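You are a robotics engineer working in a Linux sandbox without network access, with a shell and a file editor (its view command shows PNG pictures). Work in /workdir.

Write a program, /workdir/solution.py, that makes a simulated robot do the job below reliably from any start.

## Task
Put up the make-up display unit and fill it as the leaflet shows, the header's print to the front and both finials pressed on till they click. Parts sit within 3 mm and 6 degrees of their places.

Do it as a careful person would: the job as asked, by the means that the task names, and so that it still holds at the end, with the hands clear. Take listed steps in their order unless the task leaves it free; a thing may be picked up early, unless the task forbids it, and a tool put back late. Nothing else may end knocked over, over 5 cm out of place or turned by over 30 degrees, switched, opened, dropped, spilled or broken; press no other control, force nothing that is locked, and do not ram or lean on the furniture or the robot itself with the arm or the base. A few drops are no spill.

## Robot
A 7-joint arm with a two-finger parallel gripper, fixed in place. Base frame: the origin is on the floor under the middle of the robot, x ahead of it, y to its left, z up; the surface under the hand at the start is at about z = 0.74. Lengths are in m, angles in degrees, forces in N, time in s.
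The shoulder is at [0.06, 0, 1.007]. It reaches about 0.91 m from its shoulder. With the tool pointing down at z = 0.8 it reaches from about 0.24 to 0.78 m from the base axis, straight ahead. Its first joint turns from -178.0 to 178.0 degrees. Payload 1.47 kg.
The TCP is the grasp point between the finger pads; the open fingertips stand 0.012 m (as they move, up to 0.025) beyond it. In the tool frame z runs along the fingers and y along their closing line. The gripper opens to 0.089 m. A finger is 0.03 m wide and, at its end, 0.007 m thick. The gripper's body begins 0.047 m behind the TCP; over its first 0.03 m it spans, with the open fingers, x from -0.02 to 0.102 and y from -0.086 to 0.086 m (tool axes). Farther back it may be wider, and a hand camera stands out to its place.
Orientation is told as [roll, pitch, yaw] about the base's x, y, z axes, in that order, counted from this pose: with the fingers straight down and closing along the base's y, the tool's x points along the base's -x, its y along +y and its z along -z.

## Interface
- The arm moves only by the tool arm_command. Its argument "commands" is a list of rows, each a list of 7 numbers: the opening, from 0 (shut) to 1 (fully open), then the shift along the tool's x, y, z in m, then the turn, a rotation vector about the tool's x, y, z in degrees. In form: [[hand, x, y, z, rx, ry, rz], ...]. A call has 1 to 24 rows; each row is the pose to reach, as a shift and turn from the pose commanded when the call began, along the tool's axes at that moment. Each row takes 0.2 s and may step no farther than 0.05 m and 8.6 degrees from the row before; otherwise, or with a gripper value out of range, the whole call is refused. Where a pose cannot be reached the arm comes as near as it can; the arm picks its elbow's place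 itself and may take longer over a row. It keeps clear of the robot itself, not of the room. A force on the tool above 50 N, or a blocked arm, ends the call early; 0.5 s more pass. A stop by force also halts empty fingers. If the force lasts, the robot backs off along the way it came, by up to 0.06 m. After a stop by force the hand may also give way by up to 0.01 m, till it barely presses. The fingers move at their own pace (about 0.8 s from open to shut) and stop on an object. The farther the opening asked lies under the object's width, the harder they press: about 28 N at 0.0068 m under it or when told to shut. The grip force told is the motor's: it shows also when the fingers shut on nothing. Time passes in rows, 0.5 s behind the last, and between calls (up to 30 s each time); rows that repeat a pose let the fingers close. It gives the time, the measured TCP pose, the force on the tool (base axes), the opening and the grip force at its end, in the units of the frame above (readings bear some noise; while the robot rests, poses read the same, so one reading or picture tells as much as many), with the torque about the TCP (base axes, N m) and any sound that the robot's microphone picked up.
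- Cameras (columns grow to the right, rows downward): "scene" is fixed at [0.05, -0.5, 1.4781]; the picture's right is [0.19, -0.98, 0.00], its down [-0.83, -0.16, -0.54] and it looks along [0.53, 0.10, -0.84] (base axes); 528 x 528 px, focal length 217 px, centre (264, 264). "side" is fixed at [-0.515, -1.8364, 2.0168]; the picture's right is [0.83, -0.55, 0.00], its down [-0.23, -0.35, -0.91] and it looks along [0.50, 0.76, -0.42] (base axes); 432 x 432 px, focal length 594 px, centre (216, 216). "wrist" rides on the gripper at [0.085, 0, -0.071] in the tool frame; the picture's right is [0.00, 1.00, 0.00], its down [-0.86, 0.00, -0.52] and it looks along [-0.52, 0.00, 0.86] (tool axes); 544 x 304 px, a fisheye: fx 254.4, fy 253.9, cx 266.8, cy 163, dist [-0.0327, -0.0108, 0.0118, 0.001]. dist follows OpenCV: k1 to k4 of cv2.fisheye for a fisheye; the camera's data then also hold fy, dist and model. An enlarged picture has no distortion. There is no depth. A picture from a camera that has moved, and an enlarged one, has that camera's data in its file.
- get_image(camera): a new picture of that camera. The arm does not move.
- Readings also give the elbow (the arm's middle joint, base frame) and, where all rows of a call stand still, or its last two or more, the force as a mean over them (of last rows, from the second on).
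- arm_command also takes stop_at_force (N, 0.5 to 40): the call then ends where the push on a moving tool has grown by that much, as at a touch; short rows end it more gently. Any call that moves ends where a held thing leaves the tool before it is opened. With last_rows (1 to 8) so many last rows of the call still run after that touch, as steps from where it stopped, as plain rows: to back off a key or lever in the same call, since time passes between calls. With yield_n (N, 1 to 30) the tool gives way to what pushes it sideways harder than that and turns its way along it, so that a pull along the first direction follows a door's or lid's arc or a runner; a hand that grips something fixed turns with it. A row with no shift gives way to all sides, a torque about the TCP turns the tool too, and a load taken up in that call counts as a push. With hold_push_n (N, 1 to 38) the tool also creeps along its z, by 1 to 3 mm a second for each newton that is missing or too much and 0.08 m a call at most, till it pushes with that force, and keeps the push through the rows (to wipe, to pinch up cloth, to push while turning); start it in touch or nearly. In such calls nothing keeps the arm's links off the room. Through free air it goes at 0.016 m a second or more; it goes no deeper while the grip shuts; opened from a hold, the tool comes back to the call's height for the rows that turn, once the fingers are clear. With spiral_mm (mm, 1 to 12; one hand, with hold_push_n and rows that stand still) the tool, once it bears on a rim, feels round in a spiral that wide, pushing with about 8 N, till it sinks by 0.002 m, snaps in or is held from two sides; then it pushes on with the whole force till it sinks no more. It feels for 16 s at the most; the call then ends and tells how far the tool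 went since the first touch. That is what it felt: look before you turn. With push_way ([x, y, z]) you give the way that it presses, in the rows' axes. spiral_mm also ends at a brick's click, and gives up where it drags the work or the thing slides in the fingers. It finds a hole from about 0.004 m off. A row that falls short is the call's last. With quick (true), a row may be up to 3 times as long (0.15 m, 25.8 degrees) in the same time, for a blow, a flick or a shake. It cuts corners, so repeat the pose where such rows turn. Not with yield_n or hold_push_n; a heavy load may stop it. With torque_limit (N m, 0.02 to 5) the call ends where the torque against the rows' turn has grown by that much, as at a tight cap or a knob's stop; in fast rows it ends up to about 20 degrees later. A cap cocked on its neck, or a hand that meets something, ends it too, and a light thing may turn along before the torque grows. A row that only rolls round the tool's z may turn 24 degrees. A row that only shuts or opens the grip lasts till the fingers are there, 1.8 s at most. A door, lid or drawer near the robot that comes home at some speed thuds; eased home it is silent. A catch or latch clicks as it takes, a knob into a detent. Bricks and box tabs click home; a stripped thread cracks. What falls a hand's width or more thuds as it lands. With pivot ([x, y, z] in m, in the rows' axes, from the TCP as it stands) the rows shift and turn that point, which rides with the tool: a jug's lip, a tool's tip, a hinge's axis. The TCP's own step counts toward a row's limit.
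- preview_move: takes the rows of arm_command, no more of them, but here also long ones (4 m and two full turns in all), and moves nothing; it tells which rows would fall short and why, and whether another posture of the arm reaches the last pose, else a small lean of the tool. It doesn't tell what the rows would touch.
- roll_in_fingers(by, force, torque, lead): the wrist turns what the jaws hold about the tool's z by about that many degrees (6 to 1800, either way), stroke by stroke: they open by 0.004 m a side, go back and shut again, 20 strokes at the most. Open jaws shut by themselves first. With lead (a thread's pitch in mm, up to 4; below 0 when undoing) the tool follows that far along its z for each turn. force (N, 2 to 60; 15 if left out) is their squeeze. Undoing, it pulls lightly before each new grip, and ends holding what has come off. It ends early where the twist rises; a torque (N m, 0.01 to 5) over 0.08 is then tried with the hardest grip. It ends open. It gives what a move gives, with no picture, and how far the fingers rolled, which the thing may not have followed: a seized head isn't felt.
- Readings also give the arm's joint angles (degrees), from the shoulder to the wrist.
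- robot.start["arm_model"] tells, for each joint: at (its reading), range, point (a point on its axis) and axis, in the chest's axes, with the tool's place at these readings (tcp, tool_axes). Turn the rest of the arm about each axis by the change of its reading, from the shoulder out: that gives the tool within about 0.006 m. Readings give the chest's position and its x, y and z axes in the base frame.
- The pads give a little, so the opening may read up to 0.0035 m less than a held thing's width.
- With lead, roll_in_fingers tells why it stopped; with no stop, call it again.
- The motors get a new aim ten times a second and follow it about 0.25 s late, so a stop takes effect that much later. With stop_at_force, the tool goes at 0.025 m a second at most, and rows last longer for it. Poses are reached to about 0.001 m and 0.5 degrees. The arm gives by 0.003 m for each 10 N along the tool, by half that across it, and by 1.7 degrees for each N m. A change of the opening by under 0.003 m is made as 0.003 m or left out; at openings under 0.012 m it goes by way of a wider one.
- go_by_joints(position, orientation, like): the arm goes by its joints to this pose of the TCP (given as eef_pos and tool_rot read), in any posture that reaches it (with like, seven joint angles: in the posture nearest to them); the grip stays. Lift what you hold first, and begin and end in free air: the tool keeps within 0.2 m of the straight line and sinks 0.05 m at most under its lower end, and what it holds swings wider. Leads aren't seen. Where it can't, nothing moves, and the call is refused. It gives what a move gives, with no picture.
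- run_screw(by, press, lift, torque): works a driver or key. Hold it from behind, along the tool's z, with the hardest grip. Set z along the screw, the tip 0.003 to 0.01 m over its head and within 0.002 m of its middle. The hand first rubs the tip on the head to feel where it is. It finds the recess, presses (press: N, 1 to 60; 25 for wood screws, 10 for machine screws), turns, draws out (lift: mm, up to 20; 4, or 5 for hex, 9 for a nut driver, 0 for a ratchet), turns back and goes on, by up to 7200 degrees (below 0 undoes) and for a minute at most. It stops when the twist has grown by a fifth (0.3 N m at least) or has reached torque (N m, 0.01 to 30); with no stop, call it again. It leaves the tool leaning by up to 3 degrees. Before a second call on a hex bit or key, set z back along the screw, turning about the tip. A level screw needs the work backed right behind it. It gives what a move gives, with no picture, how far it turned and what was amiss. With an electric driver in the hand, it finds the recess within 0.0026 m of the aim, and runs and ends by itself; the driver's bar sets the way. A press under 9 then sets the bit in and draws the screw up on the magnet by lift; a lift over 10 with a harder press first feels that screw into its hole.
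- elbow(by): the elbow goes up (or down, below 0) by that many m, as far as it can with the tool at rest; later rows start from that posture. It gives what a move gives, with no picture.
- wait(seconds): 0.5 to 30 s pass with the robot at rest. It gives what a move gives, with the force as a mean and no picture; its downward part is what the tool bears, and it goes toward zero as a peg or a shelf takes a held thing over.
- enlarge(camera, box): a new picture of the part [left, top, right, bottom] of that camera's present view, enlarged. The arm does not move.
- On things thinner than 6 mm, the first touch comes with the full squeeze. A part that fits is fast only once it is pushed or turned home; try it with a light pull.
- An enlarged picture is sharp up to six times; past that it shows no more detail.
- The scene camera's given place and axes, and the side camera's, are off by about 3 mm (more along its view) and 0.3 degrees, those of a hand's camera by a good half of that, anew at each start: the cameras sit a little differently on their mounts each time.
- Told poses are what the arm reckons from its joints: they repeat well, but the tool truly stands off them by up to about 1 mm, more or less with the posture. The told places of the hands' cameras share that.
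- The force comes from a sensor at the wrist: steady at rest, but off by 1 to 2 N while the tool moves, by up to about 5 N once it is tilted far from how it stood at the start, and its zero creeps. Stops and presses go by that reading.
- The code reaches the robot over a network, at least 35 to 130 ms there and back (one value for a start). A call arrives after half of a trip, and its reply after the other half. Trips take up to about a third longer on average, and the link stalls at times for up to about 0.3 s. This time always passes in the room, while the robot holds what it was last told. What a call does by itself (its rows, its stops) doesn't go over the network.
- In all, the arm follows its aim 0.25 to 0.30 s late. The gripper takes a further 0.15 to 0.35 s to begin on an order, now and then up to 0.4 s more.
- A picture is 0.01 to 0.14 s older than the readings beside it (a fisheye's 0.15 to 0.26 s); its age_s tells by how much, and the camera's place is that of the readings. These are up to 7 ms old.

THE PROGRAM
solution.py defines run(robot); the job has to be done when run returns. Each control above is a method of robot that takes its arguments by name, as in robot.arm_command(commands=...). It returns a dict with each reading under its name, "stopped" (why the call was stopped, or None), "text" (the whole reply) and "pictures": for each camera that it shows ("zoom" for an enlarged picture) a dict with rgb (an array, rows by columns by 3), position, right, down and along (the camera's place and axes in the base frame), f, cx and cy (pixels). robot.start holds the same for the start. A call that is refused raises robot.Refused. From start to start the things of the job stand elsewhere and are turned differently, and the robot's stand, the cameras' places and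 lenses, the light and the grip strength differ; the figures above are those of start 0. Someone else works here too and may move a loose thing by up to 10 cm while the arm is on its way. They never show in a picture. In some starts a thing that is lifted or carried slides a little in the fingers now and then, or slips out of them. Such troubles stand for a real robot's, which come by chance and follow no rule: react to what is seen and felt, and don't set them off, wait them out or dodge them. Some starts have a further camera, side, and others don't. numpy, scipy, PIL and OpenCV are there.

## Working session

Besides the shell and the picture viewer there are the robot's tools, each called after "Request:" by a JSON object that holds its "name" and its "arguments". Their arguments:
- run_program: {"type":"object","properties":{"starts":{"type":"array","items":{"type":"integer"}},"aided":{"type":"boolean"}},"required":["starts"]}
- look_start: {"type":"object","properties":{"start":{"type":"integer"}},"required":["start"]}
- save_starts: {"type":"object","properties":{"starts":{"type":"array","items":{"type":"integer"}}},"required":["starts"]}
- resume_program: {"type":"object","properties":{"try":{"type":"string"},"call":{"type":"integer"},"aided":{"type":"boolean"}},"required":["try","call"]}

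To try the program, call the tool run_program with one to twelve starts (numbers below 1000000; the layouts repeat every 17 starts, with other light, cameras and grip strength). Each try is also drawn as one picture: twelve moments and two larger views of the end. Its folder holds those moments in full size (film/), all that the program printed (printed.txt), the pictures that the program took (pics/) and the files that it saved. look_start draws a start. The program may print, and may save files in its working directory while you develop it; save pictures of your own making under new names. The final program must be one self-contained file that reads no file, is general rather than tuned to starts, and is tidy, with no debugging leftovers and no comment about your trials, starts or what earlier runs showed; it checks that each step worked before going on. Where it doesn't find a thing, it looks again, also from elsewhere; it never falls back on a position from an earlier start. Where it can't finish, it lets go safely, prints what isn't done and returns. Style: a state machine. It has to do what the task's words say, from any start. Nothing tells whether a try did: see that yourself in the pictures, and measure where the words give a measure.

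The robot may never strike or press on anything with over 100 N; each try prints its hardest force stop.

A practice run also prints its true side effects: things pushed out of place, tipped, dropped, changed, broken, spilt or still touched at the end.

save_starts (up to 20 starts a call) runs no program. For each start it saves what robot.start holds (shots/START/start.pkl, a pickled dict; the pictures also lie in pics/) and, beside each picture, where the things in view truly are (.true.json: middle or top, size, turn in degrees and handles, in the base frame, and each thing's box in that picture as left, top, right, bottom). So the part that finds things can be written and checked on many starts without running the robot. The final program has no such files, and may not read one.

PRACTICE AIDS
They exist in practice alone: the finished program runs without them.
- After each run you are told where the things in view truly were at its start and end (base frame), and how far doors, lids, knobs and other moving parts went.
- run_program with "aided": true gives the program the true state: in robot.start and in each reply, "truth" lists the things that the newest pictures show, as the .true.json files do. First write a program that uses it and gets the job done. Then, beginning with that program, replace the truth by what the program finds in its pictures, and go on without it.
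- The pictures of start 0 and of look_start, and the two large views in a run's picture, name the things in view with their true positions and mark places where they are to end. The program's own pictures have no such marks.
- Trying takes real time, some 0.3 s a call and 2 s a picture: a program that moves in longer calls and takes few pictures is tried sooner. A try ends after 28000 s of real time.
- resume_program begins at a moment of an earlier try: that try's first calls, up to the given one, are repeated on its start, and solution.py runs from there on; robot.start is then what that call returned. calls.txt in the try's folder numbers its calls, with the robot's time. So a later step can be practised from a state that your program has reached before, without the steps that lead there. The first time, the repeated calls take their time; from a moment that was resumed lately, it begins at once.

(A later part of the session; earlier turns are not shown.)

```bash
cd /workdir && ls && wc -l src/*.py && cat build.sh && cat src/10_geometry.py src/20_shapes.py src/25_parts.py
```

```text
__pycache__
build.sh
crop.py
dev
lg.sh
pics
runs
shots
solution.py
src
start0
truth_all.txt
v
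   96 src/10_geometry.py
  164 src/20_shapes.py
  134 src/25_parts.py
  237 src/30_view.py
  282 src/40_find.py
  236 src/45_scene.py
  180 src/50_reach.py
  151 src/55_plan.py
  103 src/60_arm.py
  325 src/70_job.py
 1908 total
#!/bin/sh
# usage: build.sh [extra dev files]
cd /workdir; cat src/*.py > solution.py; for f in "$@"; do printf '\n\n' >> solution.py; cat "$f" >> solution.py; done; python3 -m py_compile solution.py
"""Puts up the make-up display unit and fills it as the leaflet shows.

Every thing on the table has a shape model. Things are found by colour in
several pictures of the wrist camera and placed exactly by fitting the model's
edges. Grasps and routes are planned against those models, and a state machine
takes the parts through the leaflet's steps, checking each one by eye.
"""
from collections import Counter, namedtuple
from enum import Enum, auto
from functools import lru_cache
from itertools import product

import cv2
import numpy as np
from scipy import ndimage
from scipy.spatial.transform import Rotation

# ------------------------------------------------------------------ geometry
# Poses are 4 x 4 matrices, lengths are in m, angles in degrees.

MM = 0.001
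X, Y, Z = np.eye(3)


def unit(v):
    v = np.asarray(v, float)
    return v / np.maximum(np.linalg.norm(v, axis=-1, keepdims=True), 1e-12)


def dot(a, b):
    return np.sum(a * b, axis=-1)


def pose(place=(0, 0, 0), axes=None):
    place = np.asarray(place, float)
    axes = np.eye(3) if axes is None else np.asarray(axes, float)
    out = np.zeros(np.broadcast_shapes(place.shape[:-1], axes.shape[:-2]) + (4, 4))
    out[..., :3, :3], out[..., :3, 3], out[..., 3, 3] = axes, place, 1
    return out


def turn(vector):
    """The pose that turns by a rotation vector."""
    return pose(axes=Rotation.from_rotvec(vector, degrees=True).as_matrix())


def turn_of(frame):
    return Rotation.from_matrix(frame[..., :3, :3]).as_rotvec(degrees=True)


def inverse(frame):
    axes = np.swapaxes(frame[..., :3, :3], -1, -2)
    return pose(-np.einsum("...ij,...j->...i", axes, frame[..., :3, 3]), axes)


def apply(frame, points):
    """Points (n, 3) carried by one pose, or by each of several."""
    return points @ np.swapaxes(frame[..., :3, :3], -1, -2) + frame[..., None, :3, 3]


def place_of(frame):
    return frame[..., :3, 3]


def shifted(frame, by):
    return pose(by) @ frame


def heading(angle):
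    angle = np.radians(angle)
    return np.stack([np.cos(angle), np.sin(angle), 0 * angle], axis=-1)


def bearing(v):
    return np.degrees(np.arctan2(v[..., 1], v[..., 0]))


def angle_between(a, b):
    return np.degrees(np.arccos(np.clip(dot(unit(a), unit(b)), -1, 1)))


def swing(a, b):
    """The shortest turn that takes direction a to direction b."""
    return unit(np.cross(a, b)) * angle_between(a, b)[..., None]


def apart(a, b):
    """How far two poses lie apart: (distance, angle)."""
    return (np.linalg.norm(place_of(a) - place_of(b), axis=-1),
            np.linalg.norm(turn_of(inverse(a) @ b), axis=-1))


def spread(half, step):
    """Evenly spread values inside -half..half, about one step apart."""
    count = max(1, int(round(2 * half / step + 0.01)))
    return ((np.arange(count) + 0.5) / count * 2 - 1) * half


# -------------------------------------------------------------------- shapes

Solid = namedtuple("Solid", "centre half round bevel paint")
Skin = namedtuple("Skin", "points normals paints")
OWN = "own"  # stands for the paint that tells one thing of a kind from the others


def corners(solid):
    flat = heading(np.arange(0, 360, 30))[:, :2] if solid.round else [[1, 1], [1, -1], [-1, -1], [-1, 1]]
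    return solid.centre + solid.half * np.vstack([np.c_[flat, np.full(len(flat), z)] for z in (-1, 1)])


class Shape:
    """Solids and edges of a thing, given in mm. Its origin is mid-foot, z is up."""

    def __init__(self, kind, step, symmetry):
        self.kind, self.step = kind, step * MM
        self.symmetry = symmetry  # equal turns about z; 0 for a round thing
        self.solids, self.tubes, self._edges = [], [], []

    def _edge(self, points, tangents, first, second, bevel, weight):
        """Edge points with the normals of the two faces that meet there."""
        self._edges.append(np.hstack([
            np.broadcast_to(a, (len(points), np.shape(a)[-1]))
            for a in (points, tangents, first, second, [bevel * MM], [weight])]))

    def line(self, middle, tangent, half, first, second, bevel=0.0, weight=1.0):
        points = np.multiply(middle, MM) + spread(half * MM, self.step)[:, None] * tangent
        self._edge(points, tangent, first, second, bevel, weight)

    def ring(self, centre, radius, first, second, bevel=0.0, weight=1.0):
        """A level circle; the faces' normals are given as (outward, upward)."""
        out = heading(spread(180, np.degrees(self.step / (abs(radius) * MM))))
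        self._edge((np.array(centre) + radius * out) * MM, np.cross(Z, out),
                   unit(first[0] * out + first[1] * Z), unit(second[0] * out + second[1] * Z),
                   bevel, weight)

    def frame(self, centre, size, first, second, bevel=0.0, weight=1.0, corner=1.5):
        """A level rectangle; the faces' normals are given as (outward, upward)."""
        for i, along in ((0, Y), (1, X)):
            for out in (np.eye(3)[i], -np.eye(3)[i]):
                self.line(np.array(centre) + out * size[i] / 2, along, size[1 - i] / 2 - corner,
                          unit(first[0] * out + first[1] * Z), unit(second[0] * out + second[1] * Z),
                          bevel, weight)

    def solid(self, size, span, paint=None, at=(0, 0), bevel=0.0, round=False):
        self.solids.append(Solid(np.array([*at, np.mean(span)]) * MM,
                                 np.array([*size, span[1] - span[0]]) * MM / 2,
                                 round, bevel * MM, paint))

    def box(self, size, span, paint, at=(0, 0), bevel=0.5, corner=None, top=1.0, foot=0.5):
        corner = bevel if corner is None else corner
        self.solid(size, span, paint, at, corner)
        for sx in (-1, 1):
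            for sy in (-1, 1):
                self.line([at[0] + sx * size[0] / 2, at[1] + sy * size[1] / 2, np.mean(span)], Z,
                          (span[1] - span[0]) / 2 - bevel - 0.5, sx * X, sy * Y, corner)
        for z, up, weight in ((span[1], 1, top), (span[0], -1, foot)):
            if weight:
                self.frame([*at, z], size, (1, 0), (0, up), bevel, weight, corner + 1)

    def cylinder(self, diameter, span, paint, bevel=0.5, top=1.0, foot=0.5):
        self.solid((diameter, diameter), span, paint, bevel=bevel, round=True)
        half = (span[1] - span[0]) / 2 - bevel
        self.tubes.append((diameter / 2 * MM, np.mean(span) * MM + spread(half * MM, self.step)))
        for z, up, weight in ((span[1], 1, top), (span[0], -1, foot)):
            if weight:
                self.ring([0, 0, z], diameter / 2, (1, 0), (0, up), bevel, weight)

    def done(self):
        self.edges = np.vstack(self._edges) if self._edges else np.zeros((0, 14))
        self.centres = np.array([s.centre for s in self.solids])
        self.halves = np.array([s.half for s in self.solids])
        self.rounds = np.array([s.round for s in self.solids])
        self.bevels = np.array([s.bevel for s in self.solids])
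        low, high = (self.centres - self.halves).min(0), (self.centres + self.halves).max(0)
        self.middle, self.radius = (low + high) / 2, np.linalg.norm(high - low) / 2
        self.height = high[2]
        self.corners = np.vstack([corners(s) for s in self.solids])
        self.skin = self._skin() if self._edges else None
        return self

    def _skin(self):
        """Patches of the surface: their middles, normals and paints.

        The normals' lengths go with the areas, so that a view sums them to about 1.
        """
        rng, parts = np.random.default_rng(0), []
        step = max(self.radius / 10, 5.5 * MM)
        for s in self.solids:
            ticks = [spread(h, step) for h in s.half]
            for i in (2,) if s.round else range(3):
                for sign in (-1, 1):
                    grid = np.stack(np.meshgrid(*ticks[:i], sign * s.half[i], *ticks[i + 1:]), -1).reshape(-1, 3)
                    grid += rng.uniform(-1, 1, grid.shape) * s.half / [len(t) for t in ticks] * (np.arange(3) != i)
                    area = 4 * np.prod(s.half) / s.half[i] / len(grid)
                    grid = grid[np.hypot(*grid.T[:2]) < s.half[0]] if s.round else grid
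                    parts.append((s.centre + grid, np.tile(sign * area * np.eye(3)[i], (len(grid), 1)), s.paint))
            for z in ticks[2] if s.round else ():
                out = heading(spread(180, 36) + rng.uniform(0, 36))
                area = 4 * np.pi * s.half[0] * s.half[2] / len(out) / len(ticks[2])
                parts.append((s.centre + s.half[0] * out + z * Z, area * out, s.paint))
        points, normals = (np.vstack([p[i] for p in parts]) for i in (0, 1))
        paints = np.array([p[2] or "" for p in parts for _ in p[0]])
        bare = self.distance(points + unit(normals) * 0.3 * MM) > 0
        return Skin(points[bare], 4 * normals[bare] / np.linalg.norm(normals[bare], axis=1).sum(), paints[bare])

    def outline(self, eye):
        """Edge points as seen from eye (own axes): points, tangents, weights."""
        points, tangents, first, second = np.split(self.edges[:, :12], 4, axis=1)
        bevel, weight = self.edges[:, 12:13], self.edges[:, 13]
        sight = unit(eye - points)
        facing = np.stack([dot(first, sight), dot(second, sight)])
        crease = facing.min(0) > 0
        diagonal = unit(first + second)
        across = unit(np.cross(tangents, sight))
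        across *= np.sign(dot(across, diagonal))[:, None]
        points = points + bevel * (np.where(crease[:, None], diagonal, across) - first - second)
        soft = crease & (dot(first, second) < 0.99)
        weight = weight * (facing.max(0) > 0.08)
        weight = np.where(soft, weight * (facing.min(0) > 0.15) * 0.5 / (1 + bevel[:, 0] / MM), weight)
        parts = [(points, tangents, weight)]
        for radius, heights in self.tubes:
            off = np.hypot(*eye[:2])
            for side in (-1, 1):
                out = heading(bearing(eye) + side * np.degrees(np.arccos(radius / max(off, radius))))
                parts.append((radius * out + heights[:, None] * Z, np.tile(Z, (len(heights), 1)),
                              np.full(len(heights), float(off > 0.15 * abs(eye[2])))))
        return [np.concatenate(column) for column in zip(*parts)]

    def first_hit(self, start, way, grow=0.0):
        """At what multiple of its way each ray (own axes) meets the shape; inf if it doesn't."""
        start, way = np.broadcast_arrays(start - self.centres[:, None], way + 1e-9)
        half = self.halves[:, None] + grow
        a, b = (-half - start) / way, (half - start) / way
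        enter, leave = np.minimum(a, b), np.maximum(a, b)
        if self.rounds.any():
            k = self.rounds
            start, way = start[k][..., :2], way[k][..., :2]
            mid = -dot(start, way) / dot(way, way)
            nearest = start + mid[..., None] * way
            room = (half[k][..., 0] ** 2 - dot(nearest, nearest)) / dot(way, way)
            reach = np.where(room > 0, np.sqrt(np.abs(room)), -1.0)
            enter[k, :, :2], leave[k, :, :2] = (mid - reach)[..., None], (mid + reach)[..., None]
        enter, leave = enter.max(-1), leave.min(-1)
        return np.where((enter < leave) & (leave > 0), enter, np.inf).min(0)

    def blocks(self, eye, points, grow):
        """Which points (own axes) this shape hides from the eye."""
        return self.first_hit(eye, points - eye, grow) < 1

    def distance(self, points):
        """Distance of points (own axes) from the shape; below 0 inside it."""
        best = np.full(points.shape[:-1], np.inf, points.dtype)
        for s in self.solids:
            d = np.abs(points - s.centre.astype(points.dtype))
            if s.round:
                d = np.stack([np.hypot(d[..., 0], d[..., 1]), d[..., 2]], -1)
            d -= (s.half[1:] if s.round else s.half).astype(points.dtype)
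            outside = np.maximum(d, 0)
            best = np.minimum(best, np.sqrt(dot(outside, outside)) + np.minimum(d.max(-1), 0))
        return best


# ------------------------------------------------ the unit and what goes with it
# On the base, x runs from left to right as seen from the front, y to the back.

TABLE_Z = 0.74
TRAY_TOP, BAR_TOP, RAIL_TOP, POST_TOP, PIN_TOP, MAT_TOP = 24, 46, 32, 135, 141, 8
RAIL_SLOT = (0, -4)
POCKETS = [(x, 0) for x in (-70, -42, -14, 14, 42, 70)]
BOTTLE_WELLS = [(-110, -4), (110, -4)]
POT_WELLS = [(x, -64) for x in (-90, -30, 30, 90)]
SOCKETS = [(-105, 68), (105, 68)]
POST_HOLDERS, HEADER_STAND = [(-100, 25), (100, 25)], (0, 97)  # on one of the mats
OUT, IN, UP = (1, 0), (-1, 0), (0, 1)


def base_shape():
    s = Shape("base", 6, 1)
    s.box((266, 50), (0, BAR_TOP), "black", at=(0, 70), bevel=0.7, corner=3)
    s.box((266, 140), (0, TRAY_TOP), "white", at=(0, -25), corner=5)
    for wells, radius in ((POT_WELLS, 19.3), (BOTTLE_WELLS, 15.3)):
        for well in wells:
            s.ring([*well, TRAY_TOP], radius, IN, UP)
    s.frame([*RAIL_SLOT, TRAY_TOP], (176.6, 36.6), IN, UP)
    for socket in SOCKETS:
        s.frame([*socket, BAR_TOP], (23.4, 19.4), IN, UP)
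    return s.done()


def rail_shape():
    s = Shape("rail", 4, 2)
    s.box((174.8, 35), (0, RAIL_TOP), "brass", bevel=0.6, corner=1.5)
    for pocket in POCKETS:
        s.frame([*pocket, RAIL_TOP], (20.7, 20.7), IN, UP)
    return s.done()


def lipstick_shape():
    s = Shape("lipstick", 3, 4)
    s.box((19, 19), (34, 74), OWN, bevel=1.5, foot=0)
    s.box((18.5, 18.5), (0, 34), "black", bevel=0.6, top=0)
    for z in (31, 35):
        s.frame([0, 0, z], (18.8, 18.8), OUT, OUT, weight=0.5, corner=2)
    return s.done()


def bottle_shape():
    s = Shape("bottle", 3, 0)
    s.cylinder(29, (0, 57.7), OWN, bevel=4.7, foot=0)
    s.ring([0, 0, 0], 14.5, OUT, (0, -1), 2, 0.5)
    s.cylinder(22.6, (57.7, 88), "black", bevel=2.3, foot=0)
    s.ring([0, 0, 60.6], 11.3, OUT, OUT, weight=0.5)
    return s.done()


def pot_shape():
    s = Shape("pot", 3, 0)
    s.cylinder(37, (12, 25), OWN, bevel=1.4, foot=0)
    s.cylinder(36.7, (0, 12), "black", bevel=1, top=0)
    s.ring([0, 0, 12], 18.4, OUT, OUT, weight=0.5)
    return s.done()


def post_shape():
    s = Shape("post", 3, 2)
    s.solid((22, 18), (0, POST_TOP), "brass")
    s.frame([0, 0, 0], (22, 18), OUT, (0, -1), 0.5, 0.5)
    for sx in (-1, 1):
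        for sy in (-1, 1):
            s.line([sx * 11, sy * 9, POST_TOP / 2], Z, 66, sx * X, sy * Y, 0.5)
            s.line([sx * 11, sy * 2.7, 87], Z, 46, sx * X, -sy * Y, 0.3, 0.5)
            s.line([sx * 11, sy * 5.9, POST_TOP], Y, 2.4, sx * X, Z, 0.4, 2)
            s.line([sx * 8, sy * 2.7, POST_TOP], X, 2.4, -sy * Y, Z, 0.3, 2)
        s.line([0, sx * 9, POST_TOP], X, 10, sx * Y, Z, 0.4, 2)
        s.line([sx * 5, 0, POST_TOP], Y, 2.4, sx * X, Z, 0.3)
    s.cylinder(6, (POST_TOP, PIN_TOP), None, bevel=1.2, foot=0)
    return s.done()


def header_shape():
    """The print is on the face that looks along -y."""
    s = Shape("header", 4, 1)
    s.box((197.6, 4), (0, 100), "card", bevel=0.3)
    return s.done()


def finial_shape():
    s = Shape("finial", 2.5, 0)
    s.cylinder(24.5, (0, 14.4), "spot", bevel=0.3, top=0)
    s.solid((16, 16), (14.4, 20.5), "spot", round=True)
    s.ring([0, 0, 14.4], 12.25, OUT, (0.76, 0.65))
    s.ring([0, 0, 19.5], 7.9, (0.76, 0.65), (0.25, 1), weight=0.6)
    return s.done()


def mat_shape(with_holders):
    """One of the two mats carries the holders of the posts and the header."""
    s = Shape("mat", 10, 1 if with_holders else 2)
    s.box((270, 230), (0, MAT_TOP), "mat", bevel=1, corner=2)
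    if with_holders:
        s.solid((207, 15), (MAT_TOP, 30), at=HEADER_STAND)
        for holder in POST_HOLDERS:
            s.solid((31, 27), (MAT_TOP, 18), at=holder)
    return s.done()


def leaflet_shape():
    s = Shape("leaflet", 12, 1)
    s.box((420, 1), (0, 297), "print", bevel=0)
    return s.done()


SHAPES = {s.kind: s for s in (base_shape(), rail_shape(), lipstick_shape(), bottle_shape(), pot_shape(),
                              post_shape(), header_shape(), finial_shape(), mat_shape(False),
                              leaflet_shape())}
HOLDER_MAT = mat_shape(True)

# The leaflet's steps. A seat gives the part, what carries it, where its mouth is and how deep it goes.
Seat = namedtuple("Seat", "name step kind paint carrier mouth depth")


def seats(step, kind, paints, carrier, places, top, depth):
    sides = ("left", "right") if len(places) == 2 else ("",) * len(places)
    return [Seat(f"{paint or side} {kind}".strip(), step, kind, paint, carrier, np.array([*place, top]) * MM,
                 depth * MM) for paint, side, place in zip(paints, sides, places)]


SEATS = (seats(2, "rail", [None], "base", [RAIL_SLOT], TRAY_TOP, 11)
         + seats(3, "lipstick", ["beige", "pink", "orange", "red", "purple", "brown"], "rail", POCKETS, RAIL_TOP, 24)
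         + seats(4, "bottle", ["light", "dark"], "base", BOTTLE_WELLS, TRAY_TOP, 11)
         + seats(5, "pot", ["pink", "gold", "teal", "purple"], "base", POT_WELLS, TRAY_TOP, 11)
         + seats(6, "post", [None] * 2, "base", SOCKETS, BAR_TOP, 33)
         + seats(7, "header", [None], "posts", [(0, 0)], POST_TOP, 100)
         + seats(8, "finial", [None] * 2, "post", [(0, 0)] * 2, PIN_TOP, PIN_TOP - POST_TOP))
```

```bash
cd /workdir && cat src/30_view.py src/40_find.py
```

```text
# ------------------------------------------------------- the hand and its eye

FULL_OPENING = 0.089
CAMERA_MOUNT = pose([0.0851, 0.0006, -0.0704],
                    np.column_stack([Y, unit([-0.856, 0, -0.517]), unit([-0.517, 0, 0.856])]))


def fingertip(opening):
    """How far the fingertips stand beyond the TCP at this opening."""
    return np.sqrt(0.056 ** 2 - (opening / 2 - 0.0085) ** 2) - 0.031


def hand_shape(opening, with_camera=True):
    hand = Shape("hand", 5, 1)
    h, t = opening / 2 / MM, fingertip(opening) / MM

    def block(x, y, z):
        hand.solid((x[1] - x[0], abs(y[1] - y[0])), z, at=(np.mean(x), np.mean(y)))

    for s in (-1, 1):
        block((-15.5, 15.5), (s * h, s * (h + 7.3)), (t - 40, t - 2))
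        block((-13.5, 13.5), (s * h, s * (h + 7.3)), (t - 10, t))
        block((-9, 9), (s * (h + 7), s * (h + 13.5)), (t - 42, t - 8))
        block((-14.5, 14.5), (s * (h + 2), s * (h + 18)), (-60, t - 39))
        block((-10, 10), (s * (h + 10), s * (h + 32)), (-70, t - 47))
        block((-8, 8), (s * (h + 20), s * min(h + 51, 87)), (-80, t - 60))
    block((-24, 31), (-52, 52), (-65, -47))
    if with_camera:
        block((-31, 34), (-52, 52), (-100, -65))
        block((-40, 40), (-50, 50), (-300, -100))
        block((-53, -30), (-18, 18), (-122, -82))
        block((73, 109), (-17, 17), (-98, -64))
        block((35, 85), (-10, 10), (-122, -85))
    return hand.done()


class View:
    """A picture of the wrist camera, with the tool's pose when it was taken."""

    def __init__(self, picture, opening, mount):
        self.rgb = picture["rgb"]
        self.focal = np.array([picture["f"], picture.get("fy", picture["f"])])
        self.centre = np.array([picture["cx"], picture["cy"]]) - 0.5
        self.fisheye = [float(k) for k in picture["dist"]] if picture.get("model") == "fisheye" else None
        axes = np.column_stack([picture["right"], picture["down"], picture["along"]])
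        told = pose(picture["position"], Rotation.from_matrix(axes).as_matrix())
        self.tool = told @ inverse(CAMERA_MOUNT)
        self.camera = self.tool @ mount
        self.hand = hand_shape(opening, with_camera=False)
        self.shade = cv2.GaussianBlur(np.log(self.rgb.astype(np.float32) + 40), (0, 0), 0.7)

    @property
    def eye(self):
        return place_of(self.camera)

    def project(self, points):
        p = (points - self.eye.astype(points.dtype)) @ self.camera[:3, :3].astype(points.dtype)
        if self.fisheye is None:
            scale = 1 / np.maximum(p[..., 2], 1e-4)
        else:
            r = np.hypot(p[..., 0], p[..., 1]) + 1e-9
            a = np.arctan2(r, p[..., 2])
            scale = a * self._bend(np.minimum(a, 1.5) ** 2) / r
        return self.centre.astype(p.dtype) + self.focal.astype(p.dtype) * p[..., :2] * scale[..., None]

    def _bend(self, square):
        k = self.fisheye
        return 1 + square * (k[0] + square * (k[1] + square * (k[2] + square * k[3])))

    def rays(self, pixels):
        p = (pixels - self.centre) / self.focal
        if self.fisheye is None:
            ahead = np.ones(p.shape[:-1])
        else:
            bent = a = np.linalg.norm(p, axis=-1) + 1e-9
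            for _ in range(6):
                a = bent / self._bend(a ** 2)
            ahead = bent / np.tan(a)
        return unit(np.concatenate([p, ahead[..., None]], -1)) @ self.camera[:3, :3].T

    def inside(self, pixels, border=3):
        ok = ((pixels > border) & (pixels < np.array(self.rgb.shape[1::-1]) - 1 - border)).all(-1)
        if self.fisheye is not None:
            ok &= np.linalg.norm(pixels - self.centre, axis=-1) < self.focal[0]
        return ok

    def shows(self, points, radius):
        """Whether a ball around each point may reach into the picture."""
        size = 1.5 * self.focal[0] * radius / np.linalg.norm(points - self.eye, axis=-1)
        half = np.array(self.rgb.shape[1::-1]) / 2
        return (np.abs(self.project(points) - half) < half + size[..., None]).all(-1)

    def hidden(self, points, things, grow=0.0):
        """Which points the hand or one of the things hides."""
        out = np.zeros(len(points), bool)
        if not len(points):
            return out
        way = unit(points - self.eye)
        for shape, frame, margin in [(self.hand, self.tool, 1.5 * MM)] + [
                (t.shape, t.pose, grow) for t in things]:
            to = apply(frame, shape.middle[None])[0] - self.eye
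            near = ~out & (dot(to, to) - np.maximum(way @ to, 0) ** 2 < (shape.radius + 0.003) ** 2)
            if near.any():
                back = inverse(frame)
                out[near] = shape.blocks(apply(back, self.eye[None])[0], apply(back, points[near]), margin)
        return out

    def sample(self, image, pixels):
        flat = pixels.reshape(-1, 2).astype(np.float32)
        rows = -(-len(flat) // 1024)
        grid = np.resize(flat, (rows, 1024, 2))
        values = cv2.remap(image, grid, None, cv2.INTER_LINEAR, borderMode=cv2.BORDER_REPLICATE)
        return values.reshape(rows * 1024, -1)[:len(flat)].reshape(pixels.shape[:-1] + image.shape[2:])


class Thing:
    def __init__(self, name, shape, frame, paint=None):
        self.name, self.shape, self.pose, self.paint = name, shape, frame, paint

    def at(self, frame):
        return Thing(self.name, self.shape, frame, self.paint)

    @property
    def middle(self):
        return apply(self.pose, self.shape.middle[None])[0]

    @property
    def kind(self):
        return self.shape.kind

    @property
    def corners(self):
        return apply(self.pose, self.shape.corners)

    @property
    def tilt(self):
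        return float(angle_between(self.pose[:3, 2], Z))


# -------------------------------------------------------------- edge fitting

Match = namedtuple("Match", "index points normals offsets strength weight pixel")
# The share of a thing's visible edges that was found, the same in the worst direction, and their amount.
Fit = namedtuple("Fit", "thing share weakest amount")


def visible_outline(view, thing, others):
    """Indices of the thing's outline points that this view shows."""
    points, _, weight = thing.shape.outline(apply(inverse(thing.pose), view.eye[None])[0])
    world = apply(thing.pose, points)
    index = np.flatnonzero((weight > 0) & view.inside(view.project(world)))
    lifted = world[index] + unit(view.eye - world[index]) * 2.5 * MM
    keep = ~view.hidden(lifted, others)
    back = inverse(thing.pose)
    keep &= ~thing.shape.blocks(apply(back, view.eye[None])[0], apply(back, lifted),
                                -0.3 * MM - 0.3 * thing.shape.bevels[:, None, None])
    return index[keep]


def match_edges(view, thing, index, reach):
    """Looks across each outline point for the picture's edge, up to reach away.

    Each match says that the point has to move by its offset along its normal.
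    """
    points, tangents, weight = thing.shape.outline(apply(inverse(thing.pose), view.eye[None])[0])
    points, tangents = apply(thing.pose, points[index]), tangents[index] @ thing.pose[:3, :3].T
    normals = unit(np.cross(tangents, points - view.eye))
    here = view.project(points)
    along = view.project(points + tangents * MM) - here
    across = unit(along)[:, ::-1] * [1, -1]
    gain = dot(view.project(points + normals * MM) - here, across) / MM
    across, gain = across * np.sign(gain)[:, None], np.maximum(np.abs(gain), 1.0)
    stride = np.maximum(reach * gain / 10, 0.5)
    steps = np.arange(-12, 13)
    slide = np.array([-1, 0, 1]) * min(thing.shape.step / 3, 1.5 * MM) / MM
    pixels = (here[:, None, None] + (stride[:, None] * steps)[..., None, None] * across[:, None, None]
              + slide[:, None] * along[:, None, None])
    profile = view.sample(view.shade, pixels).mean(2)
    change = np.linalg.norm(profile[:, 2:] - profile[:, :-2], axis=-1) / np.minimum(stride, 1.5)[:, None]
    before, middle, after = change[:, :-2], change[:, 1:-1], change[:, 2:]
    away = steps[2:-2] * stride[:, None] / np.maximum(reach * gain, 1.5)[:, None]
    merit = (middle >= before) * (middle >= after) * middle / (middle + 0.3) * np.exp(-1.2 * away ** 2)
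    best = merit.argmax(1)
    rows = np.arange(len(best))
    a, b, c = before[rows, best], middle[rows, best], after[rows, best]
    shift = steps[2:-2][best] + np.clip(0.5 * (a - c) / np.minimum(a - 2 * b + c, -1e-6), -0.5, 0.5)
    strength = (merit[rows, best] > 0) * b ** 2 / (b ** 2 + 0.09 ** 2)
    return Match(index, points, normals, shift * stride / gain, strength, weight[index], 1 / gain)


def match_weights(match, scale):
    scale = np.maximum(scale, 0.7 * match.pixel)
    return (match.weight * match.strength / (1 + (match.offsets / scale) ** 2) ** 2
            / ((0.3 * MM) ** 2 + (0.6 * match.pixel) ** 2))


def nudged(frame, step, about):
    """The pose after a shift step[:3] and a turn step[3:] (radians) about a point."""
    return pose(about + step[:3]) @ turn(np.degrees(step[3:])) @ pose(-about) @ frame


def edge_equations(match, about, scale):
    """Rows and weights of the least-squares step for a shift and a turn."""
    rows = np.hstack([match.normals, np.cross(match.points - about, match.normals)])
    return rows, match_weights(match, scale) * min(1.0, 30 / max(match.weight.sum(), 1))


def fit(thing, views, others, reach, slack, axes=np.eye(3)):
    """Moves a thing onto its edges in the pictures.

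    slack holds how far its present pose may be off, along (mm) and about
    (degrees) the given axes.
    """
    start = thing
    frame = np.kron(np.eye(2), axes)
    prior = frame @ np.diag(1 / np.r_[np.multiply(slack[:3], MM), np.radians(slack[3:])] ** 2) @ frame.T
    reaches = [r for r in reach * 0.7 ** np.arange(8) if r > MM] + [MM, MM]
    for count, reach in enumerate(reaches):
        if count % 3 == 0:
            shown = [(view, visible_outline(view, thing, others)) for view in views]
        matches = [match_edges(view, thing, index, reach) for view, index in shown if len(index) > 3]
        if not matches:
            return Fit(start, 0.0, 0.0, 0.0)
        drift = np.r_[thing.middle - start.middle, np.radians(turn_of(thing.pose @ inverse(start.pose)))]
        left, right = prior.copy(), -prior @ drift
        for match in matches:
            rows, weights = edge_equations(match, thing.middle, reach / 2)
            left += rows.T @ (rows * weights[:, None])
            right += rows.T @ (weights * match.offsets)
        thing = thing.at(nudged(thing.pose, np.linalg.solve(left, right), thing.middle))
    _, _, normals, offsets, strength, weight, pixel = (np.concatenate(column) for column in zip(*matches))
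    found = weight * strength / (1 + (offsets / np.maximum(0.5 * MM, 0.6 * pixel)) ** 4)
    share = found.sum() / (weight.sum() + 3)
    borne, shown = ((normals.T * w) @ normals + 3 * part * np.eye(3) for w, part in ((found, share), (weight, 1)))
    return Fit(thing, share, np.linalg.eigvals(np.linalg.solve(shown, borne)).real.min(), weight.sum())


# ------------------------------------------------------------ finding things

# hue and its half range; saturation and brightness ranges, the table's grey being 1
PAINTS = {
    "beige": (25, 6, 0.20, 0.42, 0.70, 1.9), "pink": (332, 9, 0.30, 0.58, 0.70, 1.9),
    "orange": (18, 6, 0.58, 0.92, 0.80, 1.9), "red": (355, 7, 0.50, 0.90, 0.50, 1.6),
    "purple": (267, 9, 0.43, 0.72, 0.45, 1.5), "brown": (13, 6, 0.25, 0.62, 0.30, 0.9),
    "light": (34, 8, 0.17, 0.35, 0.55, 1.6), "dark": (20, 7, 0.27, 0.62, 0.30, 1.0),
    "gold": (41, 6, 0.52, 0.88, 0.75, 1.9), "teal": (180, 10, 0.36, 0.85, 0.50, 1.5),
    "brass": (46, 15, 0.19, 0.62, 0.22, 1.9), "card": (352, 16, 0.09, 0.26, 0.65, 1.9),
    "cloth": (260, 14, 0.16, 0.40, 0.30, 1.6), "mat": (203, 22, 0.10, 0.34, 0.30, 0.85),
    "floor": (33, 9, 0.33, 0.66, 0.65, 1.8),
    "black": (0, 180, -1.0, 0.10, -1.0, 0.40), "white": (0, 180, -1.0, 0.10, 1.10, 9.0),
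    "table": (0, 180, -1.0, 0.08, 0.50, 1.40), "glare": (0, 180, -1.0, 0.25, 1.45, 9.0),
}
TELLING = {"black": 0.7}  # shadows look black too
STANCES = [(0, 1.0), (90, 0.9), (20, 0.8), (70, 0.8), (180, 0.6)]  # tilts to try, and their odds
AREA = np.array([[0.25, -0.70], [0.95, 0.66]])  # the part of the table that is searched
LEAFLET_LEAN = 35
GOOD_FIT, SURE_FIT = 0.33, 0.45  # shares of a thing's edges that have to be found


def table_grey(views):
    """The colour that the camera gives to the table's grey."""
    greys = []
    for view in views:
        pixels = view.rgb[::4, ::4].reshape(-1, 3).astype(float) + 1
        top = pixels.max(1)
        greys.append(np.median(pixels[(pixels.min(1) > 0.7 * top) & (top > 0.8 * np.median(top))], axis=0))
    return np.median(greys, axis=0)


def within(value, low, high, soft):
    return np.clip(np.minimum(value - low, high - value) / soft + 1, 0, 1)


class Colours:
    """Tells how much each pixel of a view looks like a paint, and which are accounted for."""

    def __init__(self, view, grey):
        self.view, self._likeness, self._votes = view, {}, {}
        smooth = cv2.GaussianBlur(view.rgb.astype(np.float32), (0, 0), 0.6 if view.fisheye else 1.0)
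        self.hsv = cv2.cvtColor(smooth / grey.astype(np.float32), cv2.COLOR_RGB2HSV)
        self.grid = np.moveaxis(np.indices(view.rgb.shape[:2], np.float32)[::-1], 0, -1)
        self.free = view.inside(self.grid).astype(np.float32)
        self.cover(Thing("hand", view.hand, view.tool))

    def keep_to(self, table):
        """Leaves out the floor, which has the colour of brass."""
        rays = self.view.rays(self.grid)
        spots = self.view.eye + rays * (TABLE_Z - self.view.eye[2]) / np.minimum(rays[..., 2:], -0.01)
        beyond = ((spots[..., :2] < table[0] + 0.008) | (spots[..., :2] > table[1] - 0.008)).any(-1)
        self.free[beyond & (cv2.dilate(self.like("floor") + self.like("black"), np.ones((5, 5))) > 0.3)] = 0
        self._votes.clear()

    def cover(self, thing):
        """Leaves out what a known thing fills, unless other things may lie on it."""
        for solid in thing.shape.solids:
            if (thing.shape.kind, solid.paint) not in (("base", "white"), ("mat", "mat")):
                pixels = self.view.project(apply(thing.pose, corners(solid)))
                hull = cv2.convexHull(np.rint(np.clip(pixels, -5000, 5000)).astype(np.int32))
                cv2.fillConvexPoly(self.free, hull, 0)
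        self._votes.clear()

    def window(self, angle):
        return np.ones((int(self.view.focal[0] * angle / 2) * 2 + 1,) * 2)

    def like(self, paint):
        if paint not in self._likeness:
            hue, saturation, value = np.moveaxis(self.hsv, -1, 0)
            if paint == "print":
                lines = cv2.morphologyEx(value, cv2.MORPH_BLACKHAT, np.ones((5, 5))) > 0.08 * value + 0.02
                paper = cv2.dilate(self.like("table") + self.like("white"), np.ones((5, 5))) > 0.5
                likeness = cv2.morphologyEx(lines * paper * self.free, cv2.MORPH_CLOSE, self.window(0.14))
            elif paint == "spot":
                around = cv2.morphologyEx(value, cv2.MORPH_CLOSE, self.window(0.12))
                likeness = within(value / (around + 0.01), -1, 0.66, 0.1) * within(saturation, -1, 0.13, 0.05)
                likeness = cv2.morphologyEx(likeness * (value < 0.5), cv2.MORPH_CLOSE, self.window(0.025))
            else:
                middle, half, *ranges = PAINTS[paint]
                likeness = (within((hue - middle + 180) % 360 - 180, -half, half, 4)
                            * within(saturation, *ranges[:2], 0.05) * within(value, *ranges[2:], 0.08))
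            self._likeness[paint] = likeness.astype(np.float16)
        return self._likeness[paint].astype(np.float32)

    def votes(self, paint):
        """For each pixel: 1 speaks for the paint, -1 against it. Glare and other parts say little."""
        if paint not in self._votes:
            like = self.like(paint)
            ground = np.maximum(self.like("table"), self.like("mat") * (paint != "mat"))
            against = np.maximum(ground, 0.35 * (1 - self.like("glare")))
            self._votes[paint] = self.free * (like * TELLING.get(paint, 1) - (1 - like) * against)
        return self._votes[paint]


def colour_score(thing, frames, colours):
    """How well the pictures' colours bear out the thing at these poses.

    Gives the votes on the surface that the views would show, and how much
    that is, both counted in whole views of the thing.
    """
    points, normals, paints = thing.shape.skin
    frames = frames.astype(np.float32)
    middles = apply(frames, thing.shape.middle[None])[..., 0, :]
    score, seen = np.zeros((2,) + middles.shape[:-1])
    for paint in set(paints) - {""}:
        world = apply(frames, points[paints == paint].astype(np.float32))
        for c in colours:
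            if not c.view.shows(middles, thing.shape.radius).any():
                continue
            sight = np.einsum("...i,...ij->...j", unit(c.view.eye - middles), frames[..., :3, :3])
            areas = np.maximum(sight @ normals[paints == paint].T, 0)
            pixels = c.view.project(world)
            score += dot(areas, c.view.sample(c.votes(thing.paint if paint == OWN else paint), pixels))
            seen += dot(areas, c.view.sample(c.free, pixels))
    return score, seen


def paint_share(points, paint, colours):
    """In what share of the views that see them the points have this paint, and in how many."""
    agree, count = 0, 0
    for c in colours:
        pixels = c.view.project(points.astype(np.float32))
        agree = agree + c.view.sample(c.like(paint) * c.free, pixels)
        count = count + c.view.sample(c.free, pixels)
    return agree / np.maximum(count, 1), count


def seed_points(paint, top, colours, table, rng):
    """Points over the table that several views show in this paint, with weights."""
    heights = TABLE_Z + np.arange(0.006, top, 0.007)[:, None, None]
    found = []
    for c in colours:
        rays = c.view.rays(rng.permutation(c.grid[c.like(paint) * c.free > 0.6])[:800])
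        points = c.view.eye + rays * (heights - c.view.eye[2]) / np.minimum(rays[:, 2:], -0.1)
        found.append(points.reshape(-1, 3))
    points = np.vstack(found)
    points = points[((points[:, :2] > table[0] - 0.02) & (points[:, :2] < table[1] + 0.02)).all(1)]
    if not len(points):
        return points, np.zeros(0)
    share, count = paint_share(points, paint, colours)
    return points, np.maximum(share * count / (count + 1.5) - 0.35, 0) ** 2


def lowest(shape, frames):
    return apply(frames, shape.corners)[..., 2].min(-1)


def may_tumble(shape):
    return shape.kind not in ("base", "mat", "leaflet")


def random_poses(thing, tilt, seeds, rng):
    """Poses that rest on the ground with this tilt and have the first solid at the seeds."""
    shape, count = thing.shape, len(seeds)
    spin = 90 * rng.integers(4, size=(count, 1)) * may_tumble(shape)
    frames = turn(rng.uniform(0, 360, (count, 1)) * Z) @ turn(tilt * X) @ turn(spin * Z)
    anchor = shape.solids[0].centre + shape.solids[0].half * rng.uniform(-0.6, 0.6, (count, 3))
    place = seeds - np.einsum("nij,nj->ni", frames[:, :3, :3], anchor)
    place[:, 2] = TABLE_Z - lowest(shape, frames) + rng.integers(2, size=count) * MAT_TOP * MM * may_tumble(shape)
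    return shifted(frames, place)


def distinct(shape, frames, scores, count):
    """The best poses, no two of which are about the same."""
    ends = apply(frames, shape.middle + np.array([Z, -Z, X * (shape.symmetry in (1, 2))]) * shape.radius)
    scores, picked = np.where(scores > 0.5 * scores.max(), scores, 0), []
    while len(picked) < count and scores.max() > 0:
        picked.append(scores.argmax())
        scores[np.linalg.norm(ends - ends[picked[-1]], axis=-1).max(-1) < 0.4 * shape.radius] = 0
    return frames[picked]


def climb(thing, frames, colours, rng, free):
    """Jiggles each pose toward better colours; only free ones may tip or leave the ground."""
    shape, tries = thing.shape, 20
    for size in 0.7 ** np.arange(7):
        steps = rng.normal(size=(len(frames), tries, 6)) * size * (rng.random((len(frames), tries, 6)) < 0.6)
        steps[:, 0] = 0
        steps *= [0.15 * shape.radius] * 2 + [0.006] + [15 * free] * 2 + [15]
        middle = apply(frames, shape.middle[None])
        trials = (pose(middle + steps[..., :3]) @ turn(steps[..., 3:].reshape(-1, 3)).reshape(-1, tries, 4, 4)
                  @ pose(-middle) @ frames[:, None])
        rise = lowest(shape, trials) - TABLE_Z
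        trials[..., 2, 3] += np.clip(rise, 0, 1 if free else MAT_TOP * MM * may_tumble(shape)) - rise
        scores = colour_score(thing, trials, colours)[0]
        frames = trials[np.arange(len(frames)), scores.argmax(1)]
    return frames, scores.max(1)


def edge_merit(result):
    return ((result.share + result.weakest) / 2 - 0.22) * result.amount


def convincing(result, share=GOOD_FIT):
    return result.share > share and result.weakest > 0.6 * share


def first_or_better(results):
    """The first fit, unless another is clearly better."""
    best = max(results, key=edge_merit)
    return best if edge_merit(best) > 1.1 * edge_merit(results[0]) + 1 else results[0]


def fit_from_afar(thing, views, others):
    """Edge fit from a rough pose; it tries the turns that colours can't tell apart."""
    shape = thing.shape
    views = [v for v in views if v.shows(thing.middle, shape.radius)]
    if not may_tumble(shape):
        return max((fit(thing, views, others, reach, (30, 30, 1, 0.3, 0.3, 10)) for reach in (0.006, 0.015)),
                   key=edge_merit)
    spins = {"lipstick": (0, 30, 60), "post": (0, 30, 60, 90, 120, 150)}.get(shape.kind, (0,))
    return max((fit(thing.at(thing.pose @ turn(a * Z)), views, others, 0.004, (6, 6, 4, 6, 6, 20))
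                for a in spins), key=edge_merit)


def overlaps(thing, others):
    inner = apply(thing.pose, thing.shape.skin.points)
    return any((o.shape.distance(apply(inverse(o.pose), inner)) < 0.5 * MM).mean() > 0.3 for o in others
               if o.shape.kind == thing.shape.kind or o.shape.kind not in ("base", "rail", "mat"))


def rough_poses(thing, seeds, weights, colours, rng):
    """The poses that the colours bear out best, each with the odds of its stance."""
    shape, rough = thing.shape, []
    for tilt, odds in STANCES if may_tumble(shape) else [(-LEAFLET_LEAN * (shape.kind == "leaflet"), 1)]:
        frames = random_poses(thing, tilt, seeds[rng.choice(len(seeds), 400, p=weights / weights.sum())], rng)
        frames = distinct(shape, frames, colour_score(thing, frames, colours)[0], 5)
        if len(frames):
            frames, scores = climb(thing, frames, colours, rng, free=may_tumble(shape) and tilt % 90 > 0)
            rough += [(odds * colour_score(thing, frame, colours)[0], odds, frame)
                      for frame in distinct(shape, frames, scores, 3)]
    rough.sort(key=lambda entry: -entry[0])
    return [(odds, frame) for score, odds, frame in rough[:6] if score > 0.6 * rough[0][0]]


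def merit(result, colours, others):
    """How well edges and colours together bear out a fit; 0 if they don't."""
    score, seen = colour_score(result.thing, result.thing.pose, colours)
    if result.thing.shape.kind == "leaflet":
        return score * (0.5 + result.share) * (score > 0.4 * seen)
    if result.share < GOOD_FIT or score < 0.1 * seen or overlaps(result.thing, others):
        return 0
    return (score + 0.5) * edge_merit(result)


def search(thing, colours, others, table, rng):
    """Looks for a thing whose place is unknown; gives its fit, or None."""
    shape = thing.shape
    seeds, weights = seed_points(thing.paint or shape.solids[0].paint,
                                 shape.height + 0.05 * may_tumble(shape), colours, table, rng)
    views = [c.view for c in colours if c.view.fisheye is None]
    best, best_merit, tried = None, 0, [o for o in others if o.shape.kind == shape.kind]
    for _ in range(4):
        for other in tried:
            weights *= np.where(other.shape.distance(apply(inverse(other.pose), seeds)) < 0.008, 0.05, 1)
        if not weights.any() or (best and best.share > SURE_FIT):
            break
        tried = []
        for odds, frame in rough_poses(thing, seeds, weights, colours, rng):
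            result = fit_from_afar(thing.at(frame), views, others)
            tried.append(result.thing)
            value = odds ** (4 if shape.kind == "finial" else 1) * merit(result, colours, others)
            if value > best_merit:
                best, best_merit = result, value
    return best


def table_extent(colours):
    """The corners of the table's top, as far as it lies in the searched area."""
    axes = [np.arange(low, high, 0.005) for low, high in AREA.T]
    grid = np.stack([*np.meshgrid(*axes, indexing="ij"), np.full([len(a) for a in axes], TABLE_Z)], -1)
    wood, seen = paint_share(grid, "floor", colours)
    spans, strip = [], abs(axes[1]) < 0.4
    for i, ticks in enumerate(axes):
        floor = np.compress(strip, wood > 0.4, 1 - i).sum(1 - i) / (np.compress(strip, seen > 0, 1 - i).sum(1 - i) + 1)
        runs = ndimage.label(floor < (0.15, 0.4)[i])[0]
        strip = runs == np.bincount(runs[runs > 0]).argmax()
        spans.append(ticks[strip][[0, -1]])
    return np.array(spans).T
```

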